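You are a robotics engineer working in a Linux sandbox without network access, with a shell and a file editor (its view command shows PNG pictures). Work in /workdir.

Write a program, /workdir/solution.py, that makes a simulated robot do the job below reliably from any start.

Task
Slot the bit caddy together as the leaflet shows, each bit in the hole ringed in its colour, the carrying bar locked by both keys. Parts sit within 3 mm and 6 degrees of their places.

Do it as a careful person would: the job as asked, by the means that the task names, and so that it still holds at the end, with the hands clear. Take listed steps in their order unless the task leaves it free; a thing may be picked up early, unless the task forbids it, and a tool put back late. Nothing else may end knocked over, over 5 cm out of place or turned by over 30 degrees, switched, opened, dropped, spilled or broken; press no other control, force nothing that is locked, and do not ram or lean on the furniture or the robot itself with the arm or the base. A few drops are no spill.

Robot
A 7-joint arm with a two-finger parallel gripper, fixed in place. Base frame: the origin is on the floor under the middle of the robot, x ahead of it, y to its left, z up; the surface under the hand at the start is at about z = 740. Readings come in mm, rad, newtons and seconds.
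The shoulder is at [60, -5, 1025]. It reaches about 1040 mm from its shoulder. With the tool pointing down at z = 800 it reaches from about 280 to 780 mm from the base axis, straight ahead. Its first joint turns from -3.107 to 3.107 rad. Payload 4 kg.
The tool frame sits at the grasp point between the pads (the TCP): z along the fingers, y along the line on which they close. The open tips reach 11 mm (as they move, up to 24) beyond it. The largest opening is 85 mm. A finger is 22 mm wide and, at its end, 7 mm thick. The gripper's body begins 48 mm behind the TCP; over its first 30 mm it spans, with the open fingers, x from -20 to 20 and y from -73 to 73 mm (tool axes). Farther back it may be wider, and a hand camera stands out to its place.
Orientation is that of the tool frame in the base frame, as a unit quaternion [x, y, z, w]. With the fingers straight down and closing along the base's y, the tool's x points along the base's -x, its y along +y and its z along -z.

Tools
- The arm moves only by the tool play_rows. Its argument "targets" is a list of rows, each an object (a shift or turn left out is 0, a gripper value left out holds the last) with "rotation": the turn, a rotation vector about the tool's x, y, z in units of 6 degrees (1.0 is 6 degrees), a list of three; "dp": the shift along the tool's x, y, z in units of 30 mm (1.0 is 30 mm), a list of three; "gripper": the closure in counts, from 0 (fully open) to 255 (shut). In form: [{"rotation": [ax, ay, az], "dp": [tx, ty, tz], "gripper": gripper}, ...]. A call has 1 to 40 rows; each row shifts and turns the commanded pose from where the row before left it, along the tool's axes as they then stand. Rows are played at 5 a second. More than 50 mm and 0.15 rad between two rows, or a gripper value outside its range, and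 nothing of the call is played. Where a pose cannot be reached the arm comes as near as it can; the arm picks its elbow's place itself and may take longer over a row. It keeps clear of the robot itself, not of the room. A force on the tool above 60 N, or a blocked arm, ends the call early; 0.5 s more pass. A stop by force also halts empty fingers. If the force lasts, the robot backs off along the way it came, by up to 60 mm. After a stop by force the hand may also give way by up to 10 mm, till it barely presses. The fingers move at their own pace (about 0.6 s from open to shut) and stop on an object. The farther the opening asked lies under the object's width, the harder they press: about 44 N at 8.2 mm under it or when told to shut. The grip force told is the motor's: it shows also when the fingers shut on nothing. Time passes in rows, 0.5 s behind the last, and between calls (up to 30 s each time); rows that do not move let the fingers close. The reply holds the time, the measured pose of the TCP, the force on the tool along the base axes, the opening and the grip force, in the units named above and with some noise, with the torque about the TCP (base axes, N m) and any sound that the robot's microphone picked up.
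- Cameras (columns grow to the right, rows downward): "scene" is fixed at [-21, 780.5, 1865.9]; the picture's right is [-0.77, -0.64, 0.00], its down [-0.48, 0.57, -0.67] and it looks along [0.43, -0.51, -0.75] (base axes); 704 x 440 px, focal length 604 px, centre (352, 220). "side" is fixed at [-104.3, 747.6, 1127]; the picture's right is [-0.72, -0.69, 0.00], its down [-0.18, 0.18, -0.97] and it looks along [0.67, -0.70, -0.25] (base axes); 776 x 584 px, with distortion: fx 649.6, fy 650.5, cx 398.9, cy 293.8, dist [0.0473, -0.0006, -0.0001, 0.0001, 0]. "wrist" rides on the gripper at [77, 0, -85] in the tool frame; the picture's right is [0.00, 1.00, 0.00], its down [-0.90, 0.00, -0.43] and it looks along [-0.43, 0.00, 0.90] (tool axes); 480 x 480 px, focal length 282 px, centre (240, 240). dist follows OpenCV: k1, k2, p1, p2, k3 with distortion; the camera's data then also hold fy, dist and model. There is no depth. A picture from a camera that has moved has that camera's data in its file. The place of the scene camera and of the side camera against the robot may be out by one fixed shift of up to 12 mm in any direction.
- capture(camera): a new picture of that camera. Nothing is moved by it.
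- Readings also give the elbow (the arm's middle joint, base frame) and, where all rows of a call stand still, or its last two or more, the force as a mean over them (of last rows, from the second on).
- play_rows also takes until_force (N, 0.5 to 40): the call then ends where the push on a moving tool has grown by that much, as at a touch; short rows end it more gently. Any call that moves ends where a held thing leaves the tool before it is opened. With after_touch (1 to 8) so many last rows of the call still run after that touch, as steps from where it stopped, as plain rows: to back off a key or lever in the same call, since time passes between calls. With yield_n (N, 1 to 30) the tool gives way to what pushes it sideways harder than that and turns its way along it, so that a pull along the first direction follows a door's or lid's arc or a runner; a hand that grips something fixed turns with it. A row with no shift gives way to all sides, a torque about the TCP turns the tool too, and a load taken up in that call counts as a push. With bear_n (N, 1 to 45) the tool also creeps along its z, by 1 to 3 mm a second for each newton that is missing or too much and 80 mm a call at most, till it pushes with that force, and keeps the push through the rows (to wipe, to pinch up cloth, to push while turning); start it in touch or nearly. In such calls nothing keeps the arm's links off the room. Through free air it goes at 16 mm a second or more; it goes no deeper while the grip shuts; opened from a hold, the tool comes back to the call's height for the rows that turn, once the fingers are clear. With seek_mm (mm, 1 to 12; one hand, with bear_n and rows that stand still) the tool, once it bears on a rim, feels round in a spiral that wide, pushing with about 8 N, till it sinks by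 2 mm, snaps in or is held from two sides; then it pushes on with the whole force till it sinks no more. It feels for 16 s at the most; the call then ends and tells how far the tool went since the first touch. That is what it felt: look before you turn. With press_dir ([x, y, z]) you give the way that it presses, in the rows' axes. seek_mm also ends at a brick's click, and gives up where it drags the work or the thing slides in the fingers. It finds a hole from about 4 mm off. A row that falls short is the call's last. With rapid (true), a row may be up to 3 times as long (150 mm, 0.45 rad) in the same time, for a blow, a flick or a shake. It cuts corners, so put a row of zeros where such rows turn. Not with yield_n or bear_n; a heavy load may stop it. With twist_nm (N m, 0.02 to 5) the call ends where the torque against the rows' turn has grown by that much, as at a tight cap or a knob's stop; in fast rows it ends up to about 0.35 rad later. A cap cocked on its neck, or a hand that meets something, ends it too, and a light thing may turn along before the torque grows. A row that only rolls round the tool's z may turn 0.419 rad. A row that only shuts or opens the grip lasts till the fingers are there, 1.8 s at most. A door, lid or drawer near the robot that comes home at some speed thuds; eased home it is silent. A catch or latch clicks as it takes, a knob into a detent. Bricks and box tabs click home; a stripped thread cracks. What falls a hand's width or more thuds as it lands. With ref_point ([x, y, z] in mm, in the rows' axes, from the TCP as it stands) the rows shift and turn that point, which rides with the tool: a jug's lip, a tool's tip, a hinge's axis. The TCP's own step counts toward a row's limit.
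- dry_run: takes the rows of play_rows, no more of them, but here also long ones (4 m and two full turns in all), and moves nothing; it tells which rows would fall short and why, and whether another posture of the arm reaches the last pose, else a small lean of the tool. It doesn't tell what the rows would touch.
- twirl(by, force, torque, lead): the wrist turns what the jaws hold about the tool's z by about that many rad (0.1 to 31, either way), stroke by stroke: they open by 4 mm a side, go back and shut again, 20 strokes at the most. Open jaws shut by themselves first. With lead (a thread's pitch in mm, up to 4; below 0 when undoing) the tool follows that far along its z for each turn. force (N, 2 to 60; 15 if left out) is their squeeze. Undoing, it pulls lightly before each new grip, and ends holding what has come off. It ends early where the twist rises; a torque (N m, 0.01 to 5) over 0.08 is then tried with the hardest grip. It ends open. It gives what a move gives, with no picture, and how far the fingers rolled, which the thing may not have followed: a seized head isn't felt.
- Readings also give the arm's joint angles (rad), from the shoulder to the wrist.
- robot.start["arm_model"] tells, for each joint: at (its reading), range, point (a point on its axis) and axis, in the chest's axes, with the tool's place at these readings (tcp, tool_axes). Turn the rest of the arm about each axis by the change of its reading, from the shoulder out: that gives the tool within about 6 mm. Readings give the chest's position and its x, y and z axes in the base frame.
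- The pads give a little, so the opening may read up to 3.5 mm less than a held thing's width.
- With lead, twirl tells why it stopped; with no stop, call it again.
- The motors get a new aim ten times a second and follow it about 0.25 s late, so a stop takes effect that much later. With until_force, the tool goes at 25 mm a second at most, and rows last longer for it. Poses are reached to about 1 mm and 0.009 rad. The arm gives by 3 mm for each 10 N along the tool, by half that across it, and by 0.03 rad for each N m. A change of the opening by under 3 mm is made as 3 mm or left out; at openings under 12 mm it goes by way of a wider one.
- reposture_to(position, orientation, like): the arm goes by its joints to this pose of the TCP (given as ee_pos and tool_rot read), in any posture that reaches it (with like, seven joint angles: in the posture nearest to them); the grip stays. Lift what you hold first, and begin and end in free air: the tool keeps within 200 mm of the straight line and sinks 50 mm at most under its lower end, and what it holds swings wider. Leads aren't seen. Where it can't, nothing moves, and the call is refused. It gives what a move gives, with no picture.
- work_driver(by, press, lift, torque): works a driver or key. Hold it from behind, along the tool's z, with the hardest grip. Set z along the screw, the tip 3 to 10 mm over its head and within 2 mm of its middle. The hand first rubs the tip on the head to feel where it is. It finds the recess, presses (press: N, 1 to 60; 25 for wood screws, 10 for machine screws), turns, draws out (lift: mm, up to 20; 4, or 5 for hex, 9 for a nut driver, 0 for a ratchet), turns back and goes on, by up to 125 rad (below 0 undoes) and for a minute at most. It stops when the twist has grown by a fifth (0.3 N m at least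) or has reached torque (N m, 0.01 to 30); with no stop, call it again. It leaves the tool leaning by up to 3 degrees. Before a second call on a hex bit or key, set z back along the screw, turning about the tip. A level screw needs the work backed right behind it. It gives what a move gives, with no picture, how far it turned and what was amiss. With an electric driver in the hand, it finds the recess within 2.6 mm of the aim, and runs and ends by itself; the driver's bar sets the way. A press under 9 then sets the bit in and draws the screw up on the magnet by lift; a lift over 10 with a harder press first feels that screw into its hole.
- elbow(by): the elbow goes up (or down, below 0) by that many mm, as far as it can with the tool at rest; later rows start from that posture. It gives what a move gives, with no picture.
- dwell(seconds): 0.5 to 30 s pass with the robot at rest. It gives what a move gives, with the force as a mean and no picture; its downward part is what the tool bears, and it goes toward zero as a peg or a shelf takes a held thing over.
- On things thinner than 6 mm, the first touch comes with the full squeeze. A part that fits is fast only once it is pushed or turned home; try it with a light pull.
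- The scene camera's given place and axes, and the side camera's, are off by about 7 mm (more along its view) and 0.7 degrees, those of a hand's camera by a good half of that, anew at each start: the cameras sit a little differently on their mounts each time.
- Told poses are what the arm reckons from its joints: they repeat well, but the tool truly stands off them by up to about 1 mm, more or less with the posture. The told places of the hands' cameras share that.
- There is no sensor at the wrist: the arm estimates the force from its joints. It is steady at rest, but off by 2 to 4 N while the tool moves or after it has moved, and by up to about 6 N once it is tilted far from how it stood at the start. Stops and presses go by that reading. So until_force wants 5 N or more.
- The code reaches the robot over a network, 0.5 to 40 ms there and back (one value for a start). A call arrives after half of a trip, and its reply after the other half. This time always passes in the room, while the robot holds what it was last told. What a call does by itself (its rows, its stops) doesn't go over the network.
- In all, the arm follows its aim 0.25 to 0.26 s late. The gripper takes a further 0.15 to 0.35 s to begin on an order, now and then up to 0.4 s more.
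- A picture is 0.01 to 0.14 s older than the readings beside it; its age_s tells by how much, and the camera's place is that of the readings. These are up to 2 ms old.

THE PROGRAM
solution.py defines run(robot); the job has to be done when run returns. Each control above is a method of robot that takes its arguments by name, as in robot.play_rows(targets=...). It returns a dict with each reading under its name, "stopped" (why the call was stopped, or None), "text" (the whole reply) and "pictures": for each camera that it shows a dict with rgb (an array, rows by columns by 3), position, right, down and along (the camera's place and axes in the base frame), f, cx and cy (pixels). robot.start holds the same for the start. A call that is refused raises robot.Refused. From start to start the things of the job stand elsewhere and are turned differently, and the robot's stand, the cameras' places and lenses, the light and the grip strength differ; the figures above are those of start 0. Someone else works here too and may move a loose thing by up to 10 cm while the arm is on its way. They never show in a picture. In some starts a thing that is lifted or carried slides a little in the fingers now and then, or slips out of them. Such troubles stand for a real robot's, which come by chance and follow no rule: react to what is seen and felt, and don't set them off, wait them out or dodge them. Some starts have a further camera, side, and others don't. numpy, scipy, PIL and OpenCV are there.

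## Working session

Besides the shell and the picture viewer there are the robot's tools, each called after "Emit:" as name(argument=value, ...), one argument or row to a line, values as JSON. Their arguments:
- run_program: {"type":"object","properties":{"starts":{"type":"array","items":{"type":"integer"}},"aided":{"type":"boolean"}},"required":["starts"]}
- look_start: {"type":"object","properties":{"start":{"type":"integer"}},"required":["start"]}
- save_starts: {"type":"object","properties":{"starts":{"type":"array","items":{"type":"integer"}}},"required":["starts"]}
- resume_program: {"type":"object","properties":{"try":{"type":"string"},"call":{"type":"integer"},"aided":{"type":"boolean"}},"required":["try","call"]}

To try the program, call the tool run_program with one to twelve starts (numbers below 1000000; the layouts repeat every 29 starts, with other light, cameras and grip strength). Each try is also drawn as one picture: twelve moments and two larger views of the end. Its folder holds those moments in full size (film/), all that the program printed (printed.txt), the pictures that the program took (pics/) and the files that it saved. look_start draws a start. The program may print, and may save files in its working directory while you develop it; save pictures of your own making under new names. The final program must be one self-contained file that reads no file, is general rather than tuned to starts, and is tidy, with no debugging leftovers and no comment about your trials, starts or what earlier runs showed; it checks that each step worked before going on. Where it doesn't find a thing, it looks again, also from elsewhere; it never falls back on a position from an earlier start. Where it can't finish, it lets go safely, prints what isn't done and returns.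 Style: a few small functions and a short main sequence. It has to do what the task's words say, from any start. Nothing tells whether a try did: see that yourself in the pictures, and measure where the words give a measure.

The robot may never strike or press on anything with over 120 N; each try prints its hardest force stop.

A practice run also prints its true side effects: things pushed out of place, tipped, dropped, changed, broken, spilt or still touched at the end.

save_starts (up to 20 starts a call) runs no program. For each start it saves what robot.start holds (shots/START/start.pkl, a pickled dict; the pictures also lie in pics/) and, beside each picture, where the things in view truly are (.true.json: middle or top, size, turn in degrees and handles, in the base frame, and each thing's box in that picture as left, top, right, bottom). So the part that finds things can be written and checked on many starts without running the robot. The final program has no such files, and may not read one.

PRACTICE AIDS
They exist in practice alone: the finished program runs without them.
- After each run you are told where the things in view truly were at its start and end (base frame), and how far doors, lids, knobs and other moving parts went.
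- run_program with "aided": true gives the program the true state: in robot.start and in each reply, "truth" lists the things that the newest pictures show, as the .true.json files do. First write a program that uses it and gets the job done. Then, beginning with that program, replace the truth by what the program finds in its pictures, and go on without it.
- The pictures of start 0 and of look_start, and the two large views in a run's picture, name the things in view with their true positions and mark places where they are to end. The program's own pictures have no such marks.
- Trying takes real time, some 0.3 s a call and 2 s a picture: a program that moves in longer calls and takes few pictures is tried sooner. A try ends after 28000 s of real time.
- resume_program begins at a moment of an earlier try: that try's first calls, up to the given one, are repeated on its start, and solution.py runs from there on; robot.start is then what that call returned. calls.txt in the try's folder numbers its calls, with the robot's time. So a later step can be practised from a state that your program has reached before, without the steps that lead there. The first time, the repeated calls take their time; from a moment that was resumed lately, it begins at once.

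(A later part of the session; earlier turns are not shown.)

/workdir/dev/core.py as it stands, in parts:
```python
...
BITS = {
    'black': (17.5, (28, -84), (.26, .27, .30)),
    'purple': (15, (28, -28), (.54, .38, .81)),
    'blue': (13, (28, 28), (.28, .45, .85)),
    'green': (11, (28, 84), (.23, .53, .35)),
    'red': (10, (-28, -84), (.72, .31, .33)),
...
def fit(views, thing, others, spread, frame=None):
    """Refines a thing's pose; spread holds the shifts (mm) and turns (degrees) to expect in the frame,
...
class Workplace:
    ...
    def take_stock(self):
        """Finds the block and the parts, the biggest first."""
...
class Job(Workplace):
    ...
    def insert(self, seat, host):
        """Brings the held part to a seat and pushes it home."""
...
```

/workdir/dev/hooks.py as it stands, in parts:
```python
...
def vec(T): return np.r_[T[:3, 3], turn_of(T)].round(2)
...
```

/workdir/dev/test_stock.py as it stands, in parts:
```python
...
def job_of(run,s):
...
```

```bash
cd /workdir && cat src/30_arm.py src/35_plan.py
```

```text
# ---------------------------------------------------------------- the arm

SHOULDER, HAND_LENGTH = np.array([60., -5., 1025.]), 309
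STRETCH, PLAY = 727, 450      # the wrist's longest reach from the shoulder, and how much it can draw in
CAMERA = np.array([76.9, 0., -84.6])


class Arm:
    """The robot, moved and read in the plate's frame."""

    def __init__(self, robot):
        self.robot = robot
        self.base = np.eye(4)      # the robot's base
        self.mount = np.eye(4)     # the wrist camera against its told pose
        self.white = None          # the tones of the plate in that camera's pictures
        self.offsets = []          # that pose against the hand's readings, in the base frame
        self.read(robot.start)
        self.aim = self.pose       # the commanded pose

    def read(self, reply):
        hand = pose(reply['ee_pos'], Rotation.from_quat(reply['tool_rot']).as_rotvec(degrees=True))
        self.pose, self.width, self.reply = self.base @ hand, reply['width'], reply

    def rebase(self, origin):
        """From now on, poses count from this origin."""
        self.base, self.pose, self.aim = (inv(origin) @ T for T in (self.base, self.pose, self.aim))

    def overreach(self, hand):
        return norm(apply(hand, -HAND_LENGTH * UP) - apply(self.base, SHOULDER)) - STRETCH

    def drawn_in(self, hand):
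        """The pose, shifted towards the robot as far as it takes to reach it."""
        while self.overreach(hand) > 1:
            inward = apply(self.base, SHOULDER) - apply(hand, -HAND_LENGTH * UP)
            hand = moved(hand, 2 * unit(inward * (1, 1, 0)))
        return hand

    def split(self, hand):
        """A pose as place, lean, heading and the heading's bearing from the shoulder; the last joint
        keeps in range while the heading stays within half a turn of that bearing."""
        lean = swing(-UP, hand[:3, 2])
        level = pose(turn=-lean) @ hand
        out = hand[:3, 3] - apply(self.base, SHOULDER)
        bearing, heading = np.degrees(np.arctan2([out[1], level[1, 0]], [out[0], level[0, 0]]))
        return np.r_[hand[:3, 3], lean[:2], bearing + (heading - bearing + 180) % 360 - 180, bearing]

    def strain(self, hand):
        """How awkward a pose is for the arm."""
        reach, (*_, heading, bearing) = self.overreach(hand), self.split(hand)
        if not -PLAY < reach < 0:
            return np.inf
        return (max(reach + 45, 0) / 25) ** 2 + (max(-350 - reach, 0) / 50) ** 2 + (abs(heading - bearing) / 125) ** 6

    def between(self, start, end, step):
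        """Poses on the straight way."""
        a, b = self.split(start)[:6], self.split(end)[:6]
        n = int(np.ceil(max(norm((b - a)[:3]) / step, norm((b - a)[3:]) / min(7, step), 1)))
        return [pose(s[:3], (*s[3:5], 0)) @ hand_at((0, 0, 0), s[5]) for s in np.linspace(a, b, n + 1)[1:]]

    def route(self, goal, height):
        """The corners of a way at some height; the hand hangs plumb on it if it would else fold the arm too far."""
        corners = [moved(T, (height - T[2, 3]) * UP) for T in (self.aim, goal)]
        if min(map(self.overreach, self.between(*corners, 15))) < -PLAY:
            corners[1:1] = [hand_at(T[:3, 3], self.split(T)[5]) for T in corners]
        return corners

    def play(self, way, opening=None, **options):
        """Plays one row for each pose; tells whether all were played without a stop."""
        for i in range(0, len(way), 40):
            chain = [self.aim] + way[i:i + 40]
            rows = [{'dp': list(T[:3, 3] / 30), 'rotation': list(turn_of(T) / 6)}
                    for T in (inv(a) @ b for a, b in zip(chain, chain[1:]))]
            if opening is not None:
                rows[0]['gripper'] = int(np.clip(round((85.3 - opening) * 3), 0, 255))
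            self.read(self.robot.play_rows(targets=rows, **options))
            self.aim = chain[-1]
            if self.reply['stopped'] or norm((self.pose - self.aim)[:3, 3]) > 8:
                self.aim = self.stop_on(chain)
                return False
        return True

    def stop_on(self, chain):
        """The commanded pose after an early end: on the rows' line, as far as the hand got."""
        stops = []
        for a, b in zip(chain, chain[1:]):
            line, step = (b - a)[:3, 3], inv(a) @ b
            share = np.clip((self.pose - a)[:3, 3] @ line / (line @ line + 1e-9), 0, 1)
            stops.append(a @ pose(share * step[:3, 3], share * turn_of(step)))
        stop = min(stops, key=lambda T: norm((T - self.pose)[:3, 3]) + norm(turn_of(inv(T) @ self.pose)))
        return stop if norm((stop - self.pose)[:3, 3]) < 4 else self.pose

    def go(self, *goals, step=42, **options):
        """Moves through the goals in straight lines, pausing at each corner."""
        way = []
        for goal in goals:
            way += way[-1:] + self.between(way[-1] if way else self.aim, goal, step)
        return self.play([self.drawn_in(T) for T in way], **options)

    def grip(self, opening):
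        self.play([self.aim] * 2, opening)

    def unwind(self, place):
        """Goes by the joints to a place high in free air, in the plain posture: hand down, elbow up, no joint wound."""
        place = apply(inv(self.base), place)
        bearing = np.arctan2(*(place - SHOULDER)[1::-1])
        hand = hand_at(place, np.degrees(bearing))
        self.read(self.robot.reposture_to(position=list(place), like=[bearing, .5, 0, 1.2, 0, 1.4, 0],
                                          orientation=list(Rotation.from_matrix(hand[:3, :3]).as_quat())))
        self.aim = self.base @ hand

    def trim(self):
        """In free air, lets the commanded pose follow a lasting offset of the measured one."""
        error = inv(self.aim) @ self.pose
        self.aim = self.aim @ pose(.3 * error[:3, 3], .3 * turn_of(error))

    def look(self):
        view = View(self.robot.capture(camera='wrist')['pictures']['wrist'], self.pose, self.width, self.white)
        self.offsets.append(view.eye - apply(inv(self.base) @ self.pose, CAMERA))
        view.told = self.base @ moved(view.told, -np.mean(self.offsets, axis=0))
        view.camera = view.told @ self.mount
        return view


def eye_at(place, heading=0, lean=25):
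    """The hand's pose that puts its camera at this place; at a lean of 25 it looks straight down."""
    return hand_at(place, heading, lean) @ pose(-CAMERA)


# ---------------------------------------------------------------- planning

HOVER = 45      # how far the open hand stands back from a grip
LEAD = 20       # how far a part stands back from an opening while it is aimed
Plan = namedtuple('Plan', 'cost grip spin seat')


def clearance(things, hands, opening, load=None):
    """The least gap between the things and the hand at these poses, with the points of a load in it."""
    points = hand_shape(round(opening)).skin
    points = apply(np.array(hands), points if load is None else np.vstack([points, load])).reshape(-1, 3)
    gap, low, high = 99, points.min(0) - 15, points.max(0) + 15
    for thing in things:
        corners = apply(thing.pose, thing.shape.corners)
        least, most = corners.min(0), corners.max(0)
        if (least < high).all() and (most > low).all():
            near = ((points > least - 15) & (points < most + 15)).all(1)
            gap = min(gap, thing.distance(points[near]).min(initial=99))
    return gap


def crowding(arm, things, grip, hand, seat):
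    """How awkward it is to come to a pose with the open hand and to leave it with the part, or the reverse."""
    hover, drawn = backed(hand, HOVER), moved(hand, -(seat.depth + 5) * seat.way)
    gap = clearance(things, [hand], grip.width)
    if gap > .8:
        gap = min(gap, clearance(things, [hand, backed(hand, 20), hover, moved(hover, 50 * UP)], grip.opening),
                  clearance(things, [drawn, moved(drawn, 40 * UP)], grip.width))
    strain = max(arm.strain(hand), *(min(arm.strain(T), 10) for T in (hover, drawn)))
    return strain + (6 / gap ** 1.5 if gap > .8 else np.inf)


def tilt_cost(hand):
    return 12 * hand[2, 1] ** 2 + (1 + hand[2, 2]) ** 2 if hand[2, 2] < -.2 else np.inf


def lying_seats(arm, things, bit, block):
    """Free places on the mat around the block to lay a bit down on, turned so that it is easy to stand up
    from there and cannot roll far towards the bench's edge."""
    radius = bit.shape.radius
    lying = pose((0, 0, radius), (0, 90 - np.degrees((radius - SHANK) / HEAD), 0)) @ pose(-HEAD * UP)
    grip, seats = Grip(backed(hand_at((0, 0, 80), 0, 60), 21), 2 * radius + 24, 2 * radius, 0, SIDEWAYS), []
    for u, v, yaw in product(range(-165, 166, 15), range(-140, 141, 20), range(0, 360, 30)):
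        place = block.pose @ at(u, v, 0, yaw) @ lying
        body = apply(place, bit.shape.corners)
        room = min(*(MAT_SIZE - abs(body[:, :2]).max(0)),
                   *(thing.distance(body + 20 * UP * (thing.shape is BENCH)).min() for thing in things))
        if room > 12:
            risk = max(-60 - place[0, 3], 0) / 40
            seats.append(Seat(place, -UP, 0, 5 + 5 * bit.laid + 60 / room + risk + arm.strain(place @ grip.hand)))
    seats = [seat._replace(cost=seat.cost + crowding(arm, things, grip, seat.pose @ grip.hand, seat))
             for seat in sorted(seats, key=lambda seat: seat.cost)[:150]]
    return sorted(seats, key=lambda seat: seat.cost)[:16]


def blindness(things, hand, seat):
    """The cost of a hand's pose from which its camera cannot look down on a part that goes into its seat."""
    marks = seat.pose[:3, 3] - np.outer((seat.depth + 1, seat.depth + 15), seat.way)
    eye = apply(hand, CAMERA) - (seat.depth + LEAD) * seat.way
    hidden = np.any([thing.hides(marks, eye, 1) for thing in things if thing.shape is not BENCH], axis=0)
    return 2 * hidden.mean() + 16 * max(.85 - unit(eye - marks[0])[2], 0)


def best_plan(arm, things, part, grips, seats):
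    """The easiest way to take a part to one of the seats."""
    order, queue = count(), []

    def offer(cost, *stage):
        if cost < 50:
            heappush(queue, (cost, next(order), stage))

    @lru_cache(None)
    def best_seat(i):
        best = (np.inf, None)
        for seat, spin in product(seats, part.spins):
            seat = seat._replace(pose=seat.pose @ at(yaw=spin))
            hand = seat.pose @ grips[i].hand
            cost = seat.cost + tilt_cost(hand)
            if cost + arm.strain(hand) < best[0] and seat.way @ hand[:3, 2] > 0:
                cost += crowding(arm, things, grips[i], hand, seat)
                if cost < best[0] and part.name in BITS and seat.depth:
                    cost += blindness(things, hand, seat)
                best = min(best, (cost, seat), key=lambda b: b[0])
        return best

    for (i, grip), spin in product(enumerate(grips), part.spins):
        hand = part.pose @ at(yaw=spin) @ grip.hand
        if hand[2, 2] < -.6:
            cost = grip.cost + tilt_cost(hand) + 3 * part.failures[grip.hand.tobytes()]
            offer(cost + arm.strain(hand), i, spin, cost, hand)
    while queue:
        total, _, (i, spin, cost, hand) = heappop(queue)
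        if hand is not None:
            offer(cost + crowding(arm, things, grips[i], hand, Seat(part.pose)), i, spin, cost, None)
        elif cost is not None:
            offer(total + best_seat(i)[0], i, spin, None, None)
        else:
            return Plan(total, grips[i], spin, best_seat(i)[1])
    return Plan(np.inf, None, None, None)
```

```bash
cd /workdir && cat src/40_job.py
```

```text
# ---------------------------------------------------------------- the workplace

LOOKOUTS = [(u, v, 300) for i, v in enumerate(range(450, -501, -190)) for u in (-90, 100)[::(-1) ** i]]


def around(place):
    """Four lookouts over a place."""
    return rectangle(50, 60, 270, (np.clip(place[0], -60, 110), place[1]))


class Workplace:
    """What is known of the things on the bench, and the moves and looks that find it out."""

    def __init__(self, robot):
        self.arm, self.parts = Arm(robot), kit_parts()
        self.gables, self.bits, (self.bar, *self.keys) = self.parts[:2], self.parts[8:16], self.parts[16:]
        self.bench, self.plate = Thing('bench', BENCH, at()), Thing('plate', PLATE, at())
        self.block, self.holder = Thing('block', BLOCK), Thing('key holder', KEY_HOLDER)
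        self.held = self.in_hand = self.grip = self.origin = None

    def things(self, but=None):
        return [thing for thing in (self.bench, self.plate, self.block, self.holder, *self.parts)
                if thing.pose is not None and thing is not but]

    def free_holes(self, bit):
        feet = [other.pose[:3, 3] for other in self.bits if other is not bit and not other.lost]
        return [hole for hole in apply(self.block.pose, BLOCK_HOLES) if all(norm(hole - foot) > 10 for foot in feet)]

    def look(self):
        if self.held:
            self.held.pose = self.arm.pose @ self.in_hand
        return self.arm.look()

    def clear_route(self, goal, opening):
        """The lowest way to a pose that clears everything, even if the load slides down."""
        arm, things = self.arm, self.things(self.held)
        load = self.held and np.vstack([apply(self.in_hand, self.held.shape.skin) - drop * T[2, :3]
                                        for drop, T in ((0, goal), (18, goal), (18, arm.aim))])
        for height in np.arange(max(arm.aim[2, 3], goal[2, 3]), 400, 15):
            route = arm.route(goal, height)
            way = route[:1] + [T for a, b in zip(route, route[1:]) for T in arm.between(a, b, 15)]
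            if all(clearance(things, [arm.drawn_in(T)], width, load) > 10
                   for T in way for width in {arm.width, opening}):
                break
        return route

    def travel(self, goal, opening=None):
        """Moves to a pose over the things; if a joint comes to its end, starts afresh from the plain posture."""
        arm = self.arm
        for _ in range(2):
            route = self.clear_route(goal, arm.width if opening is None else opening)
            if opening is not None and abs(opening - arm.width) > 15:
                arm.go(route[0])
                arm.grip(opening)
            if arm.go(*route, goal, step=30 if self.held else 42, opening=opening):
                return arm.trim()
            if arm.reply['stopped']:
                break
            self.unwind()
        raise Trouble('the arm was stopped on its way')

    def unwind(self):
        arm = self.arm
        arm.go(arm.route(arm.aim, max(arm.aim[2, 3], 250))[0])
        arm.unwind(np.array([-50, np.clip(arm.aim[1, 3], -300, 300), 330]))

    def find_plate(self):
        """Finds the plate in the scene's picture, then from above it, and makes it the origin."""
        arm = self.arm
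        arm.unwind(arm.aim[:3, 3])
        for side in (1, -1, 1, -1):
            for camera in ('scene', 'wrist'):
                score, place = spot_plate(arm.robot.capture(camera=camera)['pictures'][camera], 740 - TABLE)
                log('plate', camera, score, vec(place))
                if score < .6:
                    break
                arm.rebase(arm.base @ place)
                arm.go(eye_at((0, 0, 320), 0, 15), opening=85)
            else:
                if self.calibrate(side):
                    return
            arm.go(arm.base @ hand_at((400, 250 * side, 1050)), opening=85)
        raise Trouble('the base plate is not to be seen')

    def calibrate(self, side):
        """Measures the plate exactly, by sight and touch, and with it how the camera sits on the hand."""
        arm, views = self.arm, []
        for eye in (eye_at((0, -90, 250), -90, 0), eye_at((0, -60, 270)), eye_at((0, 60, 270)),
                    eye_at((0, 90, 250), 90, 0), eye_at((60, 0, 170), 0, 0)):
            arm.go(eye)
            views.append(arm.look())

        def put(x):
            arm.mount = pose(x[:3], x[3:6])
            self.plate.pose = at(x[6], x[7], top, x[8])
            for view, slack in zip(views, x[9:].reshape(-1, 6)):
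                view.camera = view.told @ arm.mount @ pose(slack[:3], slack[3:])

        def matches():
            spread = [6] * 3 + [.6] * 3 + [10, 10, 3] + ([.3] * 3 + [.04] * 3) * len(views)
            support = adjust(views, self.plate, [], put, spread, (16, 10, 6, 3, 2, 2))
            log('calibration', support, top, vec(arm.mount), vec(self.plate.pose), np.mean(arm.offsets, 0))
            return support > .8

        top = 0
        if not matches():
            return False
        above = self.plate.pose @ hand_at((-55 * side, 0, 45))
        arm.go(above)
        arm.grip(0)
        arm.go(moved(above, -35 * UP), step=2, until_force=7)
        top = arm.pose[2, 3] - reach_of_tips(0)
        arm.go(moved(above, 20 * UP))
        if abs(top) > 6 or not matches():
            return False
        mat = views[1].pixels(apply(self.plate.pose, box((-110, -100, 100, 110), range(-100, 101, 10), (MAT,))))
        arm.white = tones_of(np.median(views[1].colours(mat), axis=0) / BACKDROPS['mat'])
        arm.rebase(self.plate.pose)
        self.plate.pose = at()
        return True

    def survey(self, lookouts):
        views = []
        for place in lookouts:
            self.travel(eye_at(place), 85)
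            views.append(self.look())
        return views

    def spot(self, thing, views, lenience=0, feet=(MAT,)):
        """Puts a thing where some pictures most likely show it, and tells whether that is sure."""
        if thing in self.bits:
            space = np.mgrid[-184:300:4, -640:500:4, TABLE + 6:86:4].astype('f4').reshape(3, -1).T
            holes = self.free_holes(thing) + [thing.seats[0].pose[:3, 3]]
            support = spot_bit(views, thing, self.things(thing), space, holes)
            for hole in holes:
                if support and norm(thing.middle - hole - thing.shape.middle) < 5 and thing.pose[2, 2] > .97:
                    thing.pose = pose(hole)
        else:
            support = spot_wood(views, thing, self.things(thing), np.add(feet, 10 * (thing is self.bar)))
        thing.lost = support + lenience < (.55 if thing in self.bits else .6 if len(feet) == 1 else .72)
        log('  spot', thing.name, round(support, 2), thing.pose is not None and (vec(thing.pose)[:3], thing.pose[:3, 2].round(2), vec(thing.pose)[5]))
        return not thing.lost

    def take_stock(self):
        """Finds the block and the parts, the biggest first."""
        views = self.survey(LOOKOUTS)
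        if not self.spot(self.block, views):
            self.find(self.block)
        for part in sorted(self.parts, key=lambda part: (part in self.bits, -np.ptp(part.shape.corners[:, 0]))):
            self.spot(part, views)
        for part in self.parts:
            if part.lost:
                self.find(part)
        self.holder.pose = moved(self.keys[0].pose, (self.keys[1].pose - self.keys[0].pose)[:3, 3] / 2)

    def find(self, thing):
        """Looks again for a thing, by turns around its likeliest place and everywhere from new lookouts."""
        for i, shift in enumerate((None, (30, 60, -30), None, (-30, -60, -30), None)):
            if shift or thing.pose is not None:
                lookouts = np.add(LOOKOUTS, shift) if shift else around(thing.middle)
                if self.spot(thing, self.survey(lookouts), .035 * i, range(TABLE, WINDOW, 6)):
                    return
        raise Trouble(f'the {thing.name} is not to be seen')

    def measure(self, part, views, scale):
        """Refines a part's pose from close pictures, of which the last must show it clearly."""
        others = self.things(part)
        support = fit(views, part, others, scale * part.doubt)
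        last = fit(views[-1:], part, others, np.zeros(6))
        log('  measured', part.name, round(support, 2), round(last, 2), vec(part.pose)[:3], part.pose[:3, 2].round(2))
        if support < (.45 if part in self.bits else .55) or last < .35:
            raise Trouble(f'the {part.name} is not where it was')

    def inspect(self, part, hand):
        """Measures a part from three sides of the hand's pose for it; returns the pictures."""
        views = []
        for shift in ((0, 40, 0), (-60, 0, 0), (0, -40, 0)):
            for back in range(HOVER + 30, 200, 20):
                goal = backed(hand, back) @ pose(shift)
                if clearance(self.things(), [goal], 85) > 12:
                    break
            self.travel(goal, 85)
            views.append(self.look())
        if part in self.bits and not part.stands:
            near = apply(part.pose, CROWN * UP) + np.mgrid[-18:19:3, -18:19:3, -18:19:3].reshape(3, -1).T
            log('  respot', spot_bit(views, part, self.things(part), near))
            self.measure(part, views, .7)
        else:
            self.measure(part, views, 2)
        return views

    def sits(self, part, seat, views):
        """Looks for a part in its seat and on the way into it; tells whether it is in."""
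        guesses = [(1 - out / 150, moved(seat.pose, -out * seat.way)) for out in range(0, 21, 5)]
        support = best_fit(views, part, self.things(), guesses, (1, 1, 1.5, .5, .5, .3), enough=.85)
        log('  sits', round(support, 2), vec(inv(seat.pose) @ part.pose))
        miss, part.lost = apply(seat.pose, part.shape.middle) - part.middle, support < .65
        return not part.lost and norm(miss) < 4.5 and miss @ seat.way < 2.3


# ---------------------------------------------------------------- the job

class Job(Workplace):
    """Taking parts and putting them in."""

    def plan(self, part, grips, seats):
        arm, things = self.arm, self.things(part)
        plan = best_plan(arm, things, part, grips, seats)
        if part in self.bits and not part.stands and plan.cost > 9:
            lying = best_plan(arm, things, part, grips, lying_seats(arm, things, part, self.block))
            plan = min(plan, lying, key=lambda plan: plan.cost)
        if not plan.grip:
            raise Trouble(f'there is no room to take the {part.name}')
        log('  plan', round(plan.cost, 1), 'w', plan.grip.width, vec(plan.grip.hand)[:3], plan.grip.hand[:3, 2].round(2), 'src', arm.split(part.pose @ at(yaw=plan.spin) @ plan.grip.hand).round(), 'dst', arm.split(plan.seat.pose @ plan.grip.hand).round(), plan.seat.depth)
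        self.grip = plan.grip
        return plan

    def pick(self, part, grips, seats, lift=32):
        """Looks at a part closely and takes it; returns the seat that it is to go to."""
        arm, plan = self.arm, self.plan(part, grips, seats)
        views = self.inspect(part, part.pose @ at(yaw=plan.spin) @ plan.grip.hand)
        plan = self.plan(part, grips, seats)
        part.pose, grip = part.pose @ at(yaw=plan.spin), plan.grip
        self.travel(backed(part.pose @ grip.hand, HOVER), grip.opening)
        self.measure(part, views + [self.look()], .7)
        hand = (upright(part.pose) if part.stands and lift else part.pose) @ grip.hand
        if not arm.go(backed(hand, 35), hand, step=5, until_force=8):
            raise Trouble(f'the fingers met something at the {part.name}')
        arm.grip(0)
        if not grip.width - 4.5 < arm.width < grip.width + 1.5:
            raise Trouble(f'the fingers missed the {part.name}')
        miss = inv(arm.pose) @ part.pose @ grip.hand
        self.in_hand = pose(miss[:3, 3] * (1, 0, 1), turn_of(miss) * (0, 1, 0)) @ inv(grip.hand)
        self.held = part
        self.origin = Seat(part.pose, -UP, (24 if part in self.bits else 15) * (part.stands and part is not self.bar))
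        arm.go(moved(arm.aim, lift * UP), step=8)
        return plan.seat

    def check_grip(self, view, floor):
        """Measures how the held part has turned or slid in the fingers; its foot may rest at the height floor."""
        part, hand = self.held, self.arm.pose
        start = hand @ self.in_hand
        frame = at(*apply(hand, 15 * UP), np.degrees(np.arctan2(-hand[0, 1], hand[1, 1])))
        falls = [unit(UP + share * start[:3, :3] @ self.origin.pose[2, :3])
                 for share in ((0, 1, 99) if self.grip.play is SIDEWAYS else (0,))]
        guesses = [(0 * UP, 0, 1)] + [(drop * fall, -.1, 1) for drop in range(4, 21, 4) for fall in falls]
        if floor is not None:
            guesses.insert(0, ((start[2, 3] - floor) * UP, .05, .1))
        best = (.65, start)
        for slide, bonus, doubt in guesses:
            if best[0] < .88:
                part.pose = moved(start, -slide)
                support = fit([view], part, self.things(), np.multiply(self.grip.play, (1, 1, doubt, 1, 1, 1)), frame)
                best = max(best, (support + bonus, part.pose), key=lambda found: found[0])
        part.pose = best[1]
        log('  in hand', round(best[0], 2), vec(inv(frame) @ part.pose @ inv(start) @ frame), floor)
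        if self.grip.play is FIRM:
            _, aside, rise = (inv(frame) @ part.pose @ inv(start) @ frame)[:3, 3]
            part.pose = moved(start, frame[:3, :3] @ (0, aside, (rise + 2) * (rise < -3.5)))
        self.in_hand = inv(hand) @ part.pose

    def sight(self, goal, host, floor=None):
        """Measures the held part and the host of its seat in one picture; returns the goal as seen from here.
        The part's foot may rest at the height floor over the goal."""
        if self.arm.width < self.grip.width - 5:
            raise Trouble(f'the {self.held.name} slipped out')
        view, seen = self.look(), Thing(host.name, host.shape, host.pose)
        support = fit([view], seen, self.things(host), (.7, .7, .5, 0, 0, .15), pose(goal[:3, 3]))
        log('  host', round(support, 2), (seen.pose @ inv(host.pose) @ goal - goal)[:3, 3].round(2))
        if support > .6:
            goal = seen.pose @ inv(host.pose) @ goal
        self.check_grip(view, floor and goal[2, 3] + floor)
        return goal

    def enter(self, seat, host):
        """Feels the held part into the opening of its seat; returns the seat's pose as it was found."""
        arm, (goal, way, depth, *_) = self.arm, seat
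        forward, sway = way @ goal[:3, :3], unit(np.cross(arm.pose[:3, 1], way))
        tip = forward * (self.held.shape.corners @ forward).max()
        pivots, hinge = self.grip.play in (SIDEWAYS, BALANCED), np.inf if self.origin.way[2] else 224
        grid = np.array(list(product(np.arange(-6, 6.1, .2), np.arange(-4, 4.1, .2))))
        offsets = grid @ [sway, np.cross(way, sway)]
        prior = 1 / (1 + (norm(grid / (2 if pivots else .7, .7), axis=1)) ** 2) ** 2
        rim, tried = (goal - arm.pose @ self.in_hand)[:3, 3] @ way - 3, []
        for peck in range(28):
            if peck in (0, 1, 5, 12, 20):
                seen = self.sight(goal, host, depth if peck and way[2] else None)
            centre, belief = apply(seen, tip), prior.copy()
            for hand, doubt in tried:
                misses = np.cross(centre + offsets - apply(hand @ self.in_hand, tip), way)
                belief *= 1 - doubt * np.exp(-(norm(misses, axis=1) / .65) ** 4)
            offset = offsets[belief.argmax()]
            trial = pose(centre + offset, np.degrees(np.cross(way, offset)) / hinge) @ moved(seen, -centre)
            hand = trial @ inv(self.in_hand)
            if hand[:3, 2] @ (goal @ self.grip.hand)[:3, 2] < .94 or hand[2, 2] > 0:
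                raise Trouble(f'the {self.held.name} has turned in the fingers')
            arm.go(moved(hand, -way * (max(rim, depth) + 3)), step=10)
            arm.trim()
            arm.go(moved(hand, -way * (depth - 10)), step=1.2 if pivots else 2, until_force=7 if pivots else 12)
            rim = (hand - arm.pose)[:3, 3] @ way
            if rim < depth - 7:
                log('  pecks', peck + 1, offset.round(1))
                return trial
            tried += [(arm.pose, .9), (hand, .3)]
        raise Trouble(f'the {self.held.name} does not go in')

    def slide_to(self, goal, force, step):
        """Moves the held part to a pose, unless something pushes back twice."""
        for _ in range(2):
            if self.arm.go(goal @ inv(self.in_hand), step=step, until_force=force):
                break

    def insert(self, seat, host):
        """Brings the held part to a seat and pushes it home."""
        arm, way = self.arm, seat.way
        hover = moved(seat.pose @ inv(self.in_hand), -(seat.depth + LEAD) * way)
        if self.origin.way[2]:
            self.travel(at(yaw=seat.twist) @ hover)
        if seat.twist or not self.origin.way[2]:
            arm.go(hover, step=4, until_force=20)
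        try:
            goal = self.enter(seat, host) if seat.depth else self.sight(seat.pose, host)
        except Trouble:
            arm.go(moved(arm.aim, (hover - arm.aim)[:3, 3] @ way * way), hover, step=8)
            raise
        if not way[2]:
            self.slide_to(goal, 10, 5)
        elif seat.depth:
            arm.go(moved(goal @ inv(self.in_hand), 4 * way), step=3, until_force=12)
        else:
            self.slide_to(moved(goal, 1.5 * way), 8, 2)
        log('  left', round((goal - arm.pose @ self.in_hand)[:3, 3] @ way, 1))

    def let_go(self):
        arm = self.arm
        self.held.pose, self.held = arm.pose @ self.in_hand, None
        arm.grip(self.grip.opening)
        arm.go(backed(arm.aim, HOVER), step=15)

    def pat(self, part, seat):
        """Pushes a part that has been let go the rest of its way down with the shut fingertips."""
        hand = seat.pose @ self.grip.hand
        gap = apply(seat.pose, part.shape.corners)[:, 2].max() - apply(hand, hand_shape(0).corners)[:, 2].min()
        self.travel(moved(hand, (gap + 30) * UP), 0)
        self.arm.go(moved(hand, (gap - 3) * UP), step=3, until_force=15)
        self.arm.go(moved(hand, (gap + 30) * UP), step=10)

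    def recover(self, part):
        """Gets the hand empty and clear after a mishap, putting back what it still holds."""
        arm = self.arm
        if self.held and arm.width > self.grip.width - 5:
            try:
                self.insert(self.origin, self.block if part in self.bits else self.plate)
            except Trouble:
                self.slide_to(moved(arm.aim @ self.in_hand, -60 * UP), 8, 3)
            self.let_go()
        else:
            self.held = None
            arm.grip(arm.width + 8)
            arm.go(backed(arm.aim, HOVER), step=15)
        part.lost = True
        part.failures[self.grip and self.grip.hand.tobytes()] += 1

    def confirm(self, part, seat):
        """Lets go and checks that the part sits in the caddy, patting it down if it does not."""
        self.let_go()
        part.home = self.sits(part, seat, [self.look()])
        if not part.home:
            if seat.way[2]:
                self.pat(part, seat)
            part.home = self.sits(part, seat, self.survey(around(seat.pose[:3, 3])))
        if not part.home:
            print(f'The {part.name} does not sit yet.')
        else:
            part.pose = moved(seat.pose, (part.pose - seat.pose)[:3, 3] * (1, 1, 0) * (part is self.bar))

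    def stand_up(self, bit):
        """Puts a loose bit into a free hole of the block, or else lays it where that will be easier."""
        loose = [other.middle for other in self.bits if other is not bit and not other.lost and not other.stands]
        seats = [Seat(pose(hole), -UP, 24, sum(max(100 - norm(hole - place), 0) for place in loose) / 25)
                 for hole in self.free_holes(bit)]
        seat = self.pick(bit, side_grips(bit) + bit.grips, seats)
        self.insert(seat, self.block)
        self.let_go()
        bit.laid += not seat.depth
        bit.lost = not self.sits(bit, seat, [self.look()])

    def slot(self, part):
        """Takes a board or a standing bit to its place in the caddy."""
        seat = self.pick(part, part.grips, part.seats)
        self.insert(seat, self.plate)
        self.confirm(part, seat)

    def thread(self, bar):
        """Pushes the bar through one gable till it balances there or, taken between the gables, through the other."""
        if abs(bar.middle[2] - WINDOW - 9) > 12:
            seat = self.pick(bar, bar.grips, bar.seats)
            self.insert(seat, self.gables[int(seat.way[1] < 0)])
            return self.let_go()
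        way = np.array([0, -np.sign(bar.middle[1]), 0])
        seat = self.pick(bar, bar_grips(80), [Seat(at(0, 0, WINDOW, 90), way, 37.5)], lift=0)
        self.origin = Seat(moved(seat.pose, (0, bar.middle[1], 0)), way, 0)
        self.slide_to(self.origin.pose, 10, 2)
        self.insert(seat, self.gables[int(way[1] > 0)])
        self.confirm(bar, seat)
        for key, side in zip(self.keys, (1, -1)):
            key.seats = [key.seats[0]._replace(pose=at(0, np.copysign(122, bar.middle[1]) * side, WINDOW - 11))]

    def lock(self, key):
        """Puts a key through the bar; the first, at the end that stands out more, draws the bar to the middle."""
        arm, bar, goal = self.arm, self.bar, key.seats[0]
        seat = self.pick(key, key.grips, [goal._replace(pose=moved(goal.pose, bar.middle * (1, 1, 0)))])
        self.insert(seat, bar)
        excess = (arm.pose @ self.in_hand - goal.pose)[1, 3]
        if key is self.keys[0] and excess * np.sign(goal.pose[1, 3]) > 0:
            arm.go(moved(arm.pose, 2 * UP))
            arm.go(moved(arm.aim, (0, -excess - .7 * np.sign(excess), 0)), step=1, until_force=10)
            seat, bar.pose = (seat._replace(pose=moved(seat.pose, (0, -bar.middle[1], 0))),
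                              moved(bar.pose, (0, -bar.middle[1], 0)))
        self.confirm(key, seat)

    def advance(self, part):
        """One try at a part's next move."""
        log('=====', part.name); STATE['tag'] = part.name.split()[0]
        move = {'bar': self.thread, 'key': self.lock}.get(part.name, self.slot if part.stands else self.stand_up)
        try:
            if self.arm.reply['joint angles'][5] < .2:
                self.unwind()
            move(part)
        except (Trouble, self.arm.robot.Refused) as trouble:
            print(f'Trying again: {trouble}.'); log('TROUBLE', trouble)
            self.recover(part)

    def persist(self, part, done, tries):
        """Works on a part until done(part) holds; tells whether it does."""
        for left in range(tries, -1, -1):
            if part.lost:
                self.find(part)
            if done(part) or not left:
                return done(part)
            self.advance(part)

    def stand_up_bits(self):
        """Stands the loose bits in the block, the uppermost first, before the caddy is in the way."""
        for _ in range(2):
            for bit in sorted(self.bits, key=lambda bit: np.inf if bit.lost else -bit.middle[2]):
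                self.persist(bit, lambda bit: bit.stands, 3)

    def assemble(self, part):
        if not self.persist(part, lambda part: part.home, 7):
            raise Trouble(f'the {part.name} could not be put in')


def run(robot):
    job = Job(robot)
    try:
        job.find_plate()
        job.take_stock()
        job.stand_up_bits()
        for part in job.parts:
            job.assemble(part)
        print('The caddy is complete.')
    except (Trouble, robot.Refused) as trouble:
        print(f'Stopped: {trouble}. Not in place:', ', '.join(part.name for part in job.parts if not part.home))
    job.arm.go(moved(job.arm.aim, 60 * UP))
```

```bash
cd /workdir && cat build.sh dev/hooks.py dev/t3.py dev/mock.py dev/test_stock.py dev/off.py dev/sm.sh
```

```text
#!/bin/bash
cd /workdir
if [ "$1" = final ]; then cat src/*.py > solution.py; else cat src/*.py dev/hooks.py ${1:+dev/$1.py} > solution.py; fi
cat src/*.py > dev/core.py
python -m py_compile solution.py && wc -l solution.py


# ================= development hooks =================
import pickle, time, traceback
np.set_printoptions(suppress=True, linewidth=220)
LOG = open('log.txt', 'w', buffering=1)
def log(*a): print(*a, file=LOG)
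def fmt(T): return f"{T[:3, 3].round(1)}"
def vec(T): return np.r_[T[:3, 3], turn_of(T)].round(2)
STATE = {'n': 0, 'tag': '', 'truth': {}, 'job': None}
_play = Arm.play
def play(self, poses, opening=None, **o):
    ok = _play(self, poses, opening, **o); r = self.reply; e = self.pose @ inv(poses[-1])
    log(f" {r['time']:.1f} n{len(poses)} {fmt(self.pose)} e{(self.pose - poses[-1])[:3, 3].round(1)}{turn_of(e).round(1)} F{np.round(self.base[:3,:3] @ r['wrist_force'], 0)} w{r['width']}",
        f"q{np.round(r['joint angles'], 1)}" if len(poses) > 8 and not o else '', o or '', (r['stopped'] or '')[:(38 if 'as was asked' in (r['stopped'] or '') else 200)], r.get('sound') or '', [l for l in r['text'].split('\n') if 'out of reach' in l] or '')
    note_truth(self, r.get('truth'))
    return ok
def note_truth(arm, truth):
    job = STATE['job']; STATE['last'] = truth or STATE.get('last')
    if not job or job.arm.white is None: return
    for t in truth or []:
        c = np.array(t['centre'], float); seen = STATE['truth'].setdefault(t['name'], [])
        if not any(norm(c - o) < 2.5 for o in seen):
            p = apply(arm.base, c); held = job.held and norm(p - arm.pose[:3, 3]) < 90 and job.held.name.split()[-1] in t['name']
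            if held: log('   T held', t['name'], apply(inv(arm.pose), p).round(1), t['tilt'])
            else:
                if STATE['tag'] not in ('cal', 'survey'): log('   T NEW', t['name'], p.round(), t['yaw'], t['tilt'])
                seen.append(c)
Arm.play = play
_look = Arm.look
def look(self):
    cap = self.robot.capture
    box_ = {}
    class R:
        def capture(s, camera): box_['r'] = cap(camera=camera); return box_['r']
    robot, self.robot = self.robot, R()
    try: v = _look(self)
    finally: self.robot = robot
    STATE['n'] += 1; job = STATE['job']; truth = box_['r'].get('truth')
    name = f"v{STATE['n']:03d}_{STATE['tag']}"
    pickle.dump({'pic': box_['r']['pictures']['wrist'], 'hand': self.pose, 'w': self.width, 'base': self.base, 'mount': self.mount, 'white': self.white, 'truth': truth,
                 'things': [(t.name, t.pose) for t in job.things()] if job else [], 'held': job and job.held and (job.held.name, job.in_hand)}, open(name + '.pkl', 'wb'))
    log('  look', name); note_truth(self, truth)
    return v
Arm.look = look
_init = Job.__init__
def init(self, robot): _init(self, robot); STATE['job'] = self
Job.__init__ = init

_stock = Job.take_stock
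NOM=[at(-55,370,MAT),at(-55,425,MAT),at(133,0,MAT,90),at(70,310,MAT,90),at(130,310,MAT,90),at(-55,209,MAT),at(-55,262,MAT),at(-55,315,MAT)]+[None]*8+[at(-133,0,-14,90),at(-105,-250,MAT),at(-105,-320,MAT)]
def take_stock(self):
    STATE['tag'] = 'survey'; _stock(self); bad = []
    for p in self.parts:
        if p in self.bits:
            c = STATE['truth'].get(p.name + ' boring bit')
            e = 99 if p.lost else norm(apply(p.pose, 43.5 * UP) - apply(self.arm.base, c[-1])) if c else -1
        else: e = 99 if p.lost else min(norm((p.pose - T)[:3, 3]) for q, T in zip(self.parts, NOM) if q.name == p.name)
        if e > 4: bad.append(f'{p.name} {e:.0f}')
    log('STOCK', bad)
    if bad: print('STOCK', bad)
    if any(b.split()[0] not in BITS for b in bad):
        for p, T in zip(self.parts, NOM):
            if T is not None: p.pose, p.lost = T, False
        self.holder.pose = at(-105, -285, MAT)
Job.take_stock = take_stock
_run = run
def run(robot):
    STATE['tag'] = 'cal'
    try: _run(robot)
    except Exception: log(traceback.format_exc()); print('crash', traceback.format_exc()[-300:])
import sys; sys.path.insert(0,'/workdir/dev')
import core, time, truth
from core import *
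np.set_printoptions(suppress=True, linewidth=220)
core.vec=lambda T: np.r_[T[:3, 3], turn_of(T)].round(1)
core.STATE={}
VERB=len(sys.argv)>2
core.log=lambda *a: print(*a) if (VERB or 'plan' in str(a[0]) or '===' in str(a[0]) or 'TROUBLE' in str(a[0])) else None
NOM=[at(-55,370,MAT),at(-55,425,MAT),at(133,0,MAT,90),at(70,310,MAT,90),at(130,310,MAT,90),at(-55,209,MAT),at(-55,262,MAT),at(-55,315,MAT)]+[at(*h,MAT) for h in ((65,-341),(-5,-279),(65,-217),(-5,-403),(-5,-217),(65,-403),(-5,-341),(65,-279))]+[at(-133,0,-14,90),at(-105,-250,MAT),at(-105,-320,MAT)]
class Robot:
    class Refused(Exception): pass
    def __init__(s):
        s.T=hand_at((500,-200,1040),180); s.w=85; s.t=0; s.job=None; s.start=s.reply()
    def reply(s): return {'ee_pos':s.T[:3,3].copy(),'tool_rot':Rotation.from_matrix(s.T[:3,:3]).as_quat(),'width':s.w,'stopped':None,'joint angles':[0]*7}
    def play_rows(s,targets,**o):
        assert 1<=len(targets)<=40
        for r in targets:
            assert norm(r['dp'])*30<=50, r
            assert norm(r['rotation'])*6<=8.59 or (abs(r['rotation'][0])+abs(r['rotation'][1])<1e-6), r
            s.T=s.T@pose(np.array(r['dp'])*30,np.array(r['rotation'])*6); s.t+=.2
            if 'gripper' in r:
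                s.w=85.3-r['gripper']/3
                if r['gripper']==255 and getattr(s.job,'lastplan',None): s.w=s.job.lastplan.grip.width
        s.t+=.5
        return s.reply()
s=int(sys.argv[1])
r=Robot(); job=Job(r); r.job=job
o,yaw=truth.kit(s); job.arm.rebase(at(*o,yaw)); job.white=np.zeros(3)
job.arm.look=lambda: None
core.fit=lambda *a,**k: .95
for p,T in zip(job.parts,NOM): p.pose,p.lost=T,False
job.block.pose=at(30,-310,MAT); job.holder.pose=at(-105,-285,MAT)
_p=job.plan
def plan(*a):
    t=time.time(); job.lastplan=_p(*a); return job.lastplan
job.plan=plan
t0=time.time()
job.survey(LOOKOUTS); print('survey',r.t, [round(job.arm.overreach(eye_at(p))) for p in LOOKOUTS], round(job.arm.overreach(eye_at((-70,0,320)))))
for p in job.parts: job.assemble(p)
print('done',r.t,time.time()-t0)
from off import *
import core, truth
core.vec=vec; core.STATE={}
L=[]
core.log=lambda *a: L.append(' '.join(map(str,a)))
NOM=[at(-55,370,MAT),at(-55,425,MAT),at(133,0,MAT,90),at(70,310,MAT,90),at(130,310,MAT,90),at(-55,209,MAT),at(-55,262,MAT),at(-55,315,MAT)]+[None]*8+[at(-133,0,-14,90),at(-105,-250,MAT),at(-105,-320,MAT)]
def job_of(run,s):
    D=f'/workdir/runs/{run}_start{s}/'
    V=[load(f) for f in sorted(glob.glob(D+'v*_survey.pkl'))][:12]
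    c=load(sorted(glob.glob(D+'v*_cal.pkl'))[-4],V[0].d['base'],V[0].d['mount'])
    j=Job.__new__(Job); j.parts=kit_parts(); j.bits,(j.bar,*j.keys)=j.parts[8:16],j.parts[16:]
    j.bench,j.plate=Thing('bench',BENCH,at()),Thing('plate',PLATE,at()); j.block,j.holder=Thing('block',BLOCK),Thing('key holder',KEY_HOLDER)
    j.white=tones_of(np.median(c.colours(c.pixels(box((-110, -100, 100, 110), range(-100, 101, 10), (MAT,)))),axis=0)/BACKDROPS['mat']); j.held=None
    j.survey=lambda l:V; j.find=lambda t:None
    return j,V
if __name__=='__main__':
  for s in map(int,sys.argv[2:]):
    j,V=job_of(sys.argv[1],s); t=time.time(); L.clear(); S={}
    sp=j.spot
    def spot(th,v,*a):
        r=sp(th,v,*a); S[id(th)]=float(L[-1].split('(')[0].split('False')[0].split()[-1]); return r
    j.spot=spot
    j.take_stock(); B=truth.bits(s); out=[]
    for p in j.parts:
        if p in j.bits: e=99 if p.lost else norm(apply(p.pose,43.5*UP)-B[p.name][0]) if p.name in B else -1
        else: e=99 if p.lost else min(norm((p.pose-T)[:3,3]) for q,T in zip(j.parts,NOM) if q.name==p.name)
        out.append(f"{p.name[:3]}{'' if p.lost or p.stands else '*'} {S[id(p)]:.2f}/{e:.0f}"+('!!' if e>4 else ''))
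    print(s,f'{time.time()-t:.0f}s blk {S[id(j.block)]}/{norm(j.block.pose[:2,3]-(30,-310)):.0f}',' '.join(out),flush=True)
import sys; sys.path.insert(0,'/workdir/dev')
from core import *
import pickle,glob,time
np.set_printoptions(suppress=True, linewidth=220)
def vec(T): return np.r_[T[:3, 3], turn_of(T)].round(2)
@lru_cache(None)
def white_of(D):
    d=pickle.load(open(sorted(glob.glob(D+'/v*_survey.pkl'))[0],'rb')); c=load(sorted(glob.glob(D+'/v*_cal.pkl'))[-4],d['base'],d['mount'])
    return tones_of(np.median(c.colours(c.pixels(box((-110, -100, 100, 110), range(-100, 101, 10), (MAT,)))),axis=0)/BACKDROPS['mat'])
def load(f,base=None,mount=None):
    d=pickle.load(open(glob.glob(f+'*.pkl')[0] if not f.endswith('pkl') else f,'rb'))
    if 'hand' in d:
        b=d['base'] if base is None else base; hand=b@inv(d['base'])@d['hand']
    else:
        b=base; T=np.eye(4); T[:3,:3]=d['R']; T[:3,3]=d['p']; hand=b@T
    v=View(d['pic'],hand,d.get('w',85),d.get('white') if d.get('white') is not None else None if '_cal' in f else white_of(f.rsplit('/',1)[0])); v.told=b@v.told; v.camera=v.told@(d['mount'] if mount is None else mount); v.d=d
    return v
def calib(views,shape=None):
    plate=Thing('plate',shape or PLATE); out={}
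    def put(x):
        out['m']=pose(x[:3],x[3:6]); plate.pose=at(x[6],x[7],0,x[8]); out['x']=x
        for view,slack in zip(views,x[9:].reshape(-1,6)): view.camera=view.told@out['m']@pose(slack[:3],slack[3:])
    s=adjust(views,plate,[],put,[6]*3+[.6]*3+[10,10,3]+([.3]*3+[.04]*3)*len(views),(16,10,6,3,2,2))
    return s,plate.pose,out['m'],out['x'][9:].reshape(-1,6)
def draw(v,things,others=(),scale=3,crop=None,gamma=.7,pad=25):
    im=cv2.resize((255*(v.rgb/255)**gamma).astype(np.uint8),None,fx=scale,fy=scale,interpolation=cv2.INTER_CUBIC); allp=[]
    for t in things:
        P,n=v.outline(t,others); px=v.pixels(apply(t.pose,P)); allp.append(px)
        if not len(P): continue
        f,ok=v.match(px,n,2); good=ok&(abs(((f-px)*n).sum(1))<.8)
        for (x,y),g in zip(px,good): cv2.circle(im,(int((x+.5)*scale),int((y+.5)*scale)),1,(0,255,255) if g else (255,0,255),-1)
    allp=np.vstack(allp)
    if crop is None and len(allp): lo=np.clip(allp.min(0)-pad,0,480).astype(int); hi=np.clip(allp.max(0)+pad,0,480).astype(int); crop=(*lo,*hi)
    if crop: im=im[int(crop[1]*scale):int(crop[3]*scale),int(crop[0]*scale):int(crop[2]*scale)]
    return im[::-1,::-1]
def tile(ims,out='/tmp/a.png',width=1600):
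    rows=[[]]
    for i in ims:
        if sum(j.shape[1]+3 for j in rows[-1])+i.shape[1]>width and rows[-1]: rows.append([])
        rows[-1].append(i)
    R=[np.hstack([np.pad(i,((0,max(j.shape[0] for j in r)-i.shape[0]+3),(0,3),(0,0))) for i in r]) for r in rows]
    w=max(r.shape[1] for r in R); cv2.imwrite(out,np.vstack([np.pad(r,((0,0),(0,w-r.shape[1]),(0,0))) for r in R])[:,:,::-1])
SH={'gab':GABLE,'tra':TENONED_RAIL,'ten':TENONED_RAIL,'rai':SIDE_RAIL,'sid':SIDE_RAIL,'div':DIVIDER,'bar':BAR,'key':KEY,'pla':PLATE,'ben':BENCH,'blo':BLOCK}
def world(v): return [Thing(n,SH.get(n[:3]) if n.split()[0] not in BITS else BitShape(BITS[n.split()[0]][0]),p) for n,p in v.d['things']]
def get10(n):
    D='/workdir/runs/010_start0/'; base,M=pickle.load(open(D+'cal.pk','rb')); f=glob.glob(D+f'v{n:03d}*.pkl')[0]
    v=load(f,base,M); W=world(v); t=[w for w in W if w.name==f.split('_')[-2]][0]
    if v.d['held']: t.pose=v.hand.pose@v.d['held'][1]
    return v,t,W
def get(s,n,run='011'):
    f=glob.glob(f'/workdir/runs/{run}_start{s}/v{n:03d}*.pkl')[0]; v=load(f); W=world(v); t=None
    if v.d['held']:
        T=v.hand.pose@v.d['held'][1]; t=min([w for w in W if w.name==v.d['held'][0]],key=lambda w:norm((w.pose-T)[:3,3])); t.pose=T
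    return v,t,W
#!/bin/bash
# sm.sh RUNDIR : one line per part with anything unusual (all if 2nd arg)
python - "$@" <<'P'
import sys,re
for d in sys.argv[1:]:
    L=open(f'/workdir/runs/{d}/log.txt').read().split('=====')
    out=[]
    st=[l for l in L[0].split('\n') if l.startswith('STOCK')]
    for sec in L[1:]:
        lines=sec.split('\n'); name=lines[0].strip()[:6]; s=''
        for l in lines[1:]:
            t=l.split()
            if not t: continue
            if t[0]=='pecks' and (int(t[1])>2): s+=f' p{t[1]}'
            if t[0]=='left' and abs(float(t[1]))>1.6: s+=f' L{t[1]}'
            if t[0]=='sits':
                v=[float(x) for x in re.findall(r'-?\d+\.?\d*',l)]
                if v[0]<.8 or max(map(abs,v[1:4]))>1.6: s+=f' s{v[0]}({v[1]:.0f},{v[2]:.0f},{v[3]:.0f})'
            if t[0]=='TROUBLE': s+=' !'+' '.join(t[1:])[:34]
            if t[0]=='spot': s+=f' spot{t[2]}'
            if t[0]=='plan' and ('bar' in name or t[3]=='14'): s+=f' w{t[3]}' if f' w{t[3]}' not in s else ''
        if s: out.append(name+':'+s)
    t=re.findall(r'\n (\d+)\.\d n',L[-1])
    print(d,*st,len(L)-1,'moves',t[-1:] ,'|',' | '.join(out))
P
```

```bash
cd /workdir/dev && cat > /tmp/st253.py <<'E'
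import sys; sys.path.insert(0,'/workdir/dev')
from test_stock import *
j,V=job_of('014',253)
_bf=core.best_fit
def bf(views,thing,others,guesses,spread,enough=np.inf,judge=float):
    if thing.name in BITS: return 0
    res=[]
    for w,p in guesses:
        thing.pose=p; s=core.fit(views,thing,others,spread); res.append((w*s,w,s,thing.pose))
    print(thing.name,[f"{vec(r[3])[[0,1,5]].round()} {r[1]:.2f}*{r[2]:.2f}" for r in sorted(res,key=lambda r:-r[0])[:5]])
    b=max(res,key=lambda r:r[0]); thing.pose=b[3]; return b[0]
core.best_fit=bf
j.bits=[]
j.parts=j.parts[:8]+j.parts[16:]
j.take_stock()
E
OMP_NUM_THREADS=1 python /tmp/st253.py
```

```text
block ['[  29. -311.   -0.] 1.00*0.74', '[  29. -373.   -0.] 0.89*0.61', '[  29. -249.   -0.] 0.88*0.61', '[  29. -312.   -0.] 0.82*0.65', '[  29. -307.   -0.] 0.81*0.55']
bar ['[-133.    0.   90.] 1.00*0.81', '[-133.    9.   90.] 0.96*0.80', '[-133.   -9.   90.] 0.97*0.77', '[-133.   18.   90.] 0.96*0.78', '[-133.  -17.   90.] 0.95*0.77']
side rail ['[130. 311.  90.] 1.00*0.78', '[130. 311.  90.] 0.95*0.78', '[130. 302.  90.] 0.95*0.68', '[148.   2.  90.] 0.96*0.56', '[145.  -7.  90.] 0.95*0.54']
side rail ['[148.   2.  90.] 1.00*0.56', '[145.  -7.  90.] 1.00*0.54', '[145. -30.  90.] 0.97*0.51', '[146.  11.  90.] 1.00*0.50', '[147.  18.  90.] 0.99*0.50']
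tenoned rail ['[133.   0.  90.] 1.00*0.80', '[133.   1.  90.] 0.95*0.79', '[133.   1.  90.] 0.93*0.80', '[133.   0.  90.] 0.95*0.77', '[133.   0.  90.] 0.93*0.77']
gable ['[-55. 426.   0.] 1.00*0.67', '[-55. 371.  -0.] 0.97*0.61', '[119. 292.  90.] 0.95*0.56', '[119. 264.  89.] 0.93*0.53', '[119. 281.  89.] 0.93*0.51']
gable ['[-55. 371.  -0.] 1.00*0.61', '[119. 292.  90.] 0.97*0.56', '[119. 307.  89.] 0.95*0.53', '[119. 264.  89.] 0.95*0.53', '[119. 281.  89.] 0.95*0.51']
divider ['[-55. 210.   0.] 0.99*0.80', '[-55. 210.   0.] 0.97*0.79', '[-55. 316.  -0.] 1.00*0.70', '[-56. 316.   0.] 0.97*0.69', '[-51. 210.   0.] 0.97*0.68']
divider ['[-55. 316.  -0.] 1.00*0.70', '[-56. 316.   0.] 0.97*0.69', '[144. 335.  90.] 0.96*0.65', '[144. 291.  89.] 0.96*0.65', '[144. 303.  90.] 0.96*0.63']
divider ['[144. 335.  90.] 1.00*0.65', '[144. 291.  89.] 0.99*0.65', '[144. 352.  90.] 0.98*0.64', '[144. 303.  90.] 0.99*0.63', '[144. 358.  90.] 0.99*0.63']
key ['[-106. -250.  177.] 1.00*0.67', '[-106. -320.  177.] 0.93*0.71', '[-105. -250.   -0.] 0.89*0.71', '[-102. -321.    4.] 0.89*0.69', '[-33. 387. 176.] 0.88*0.62']
key ['[-106. -320.  177.] 1.00*0.71', '[-102. -321.    4.] 0.95*0.69', '[-33. 387. 176.] 0.94*0.62', '[ 69. 328.  88.] 0.95*0.58', '[-35. 303.  -0.] 0.93*0.57']
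```

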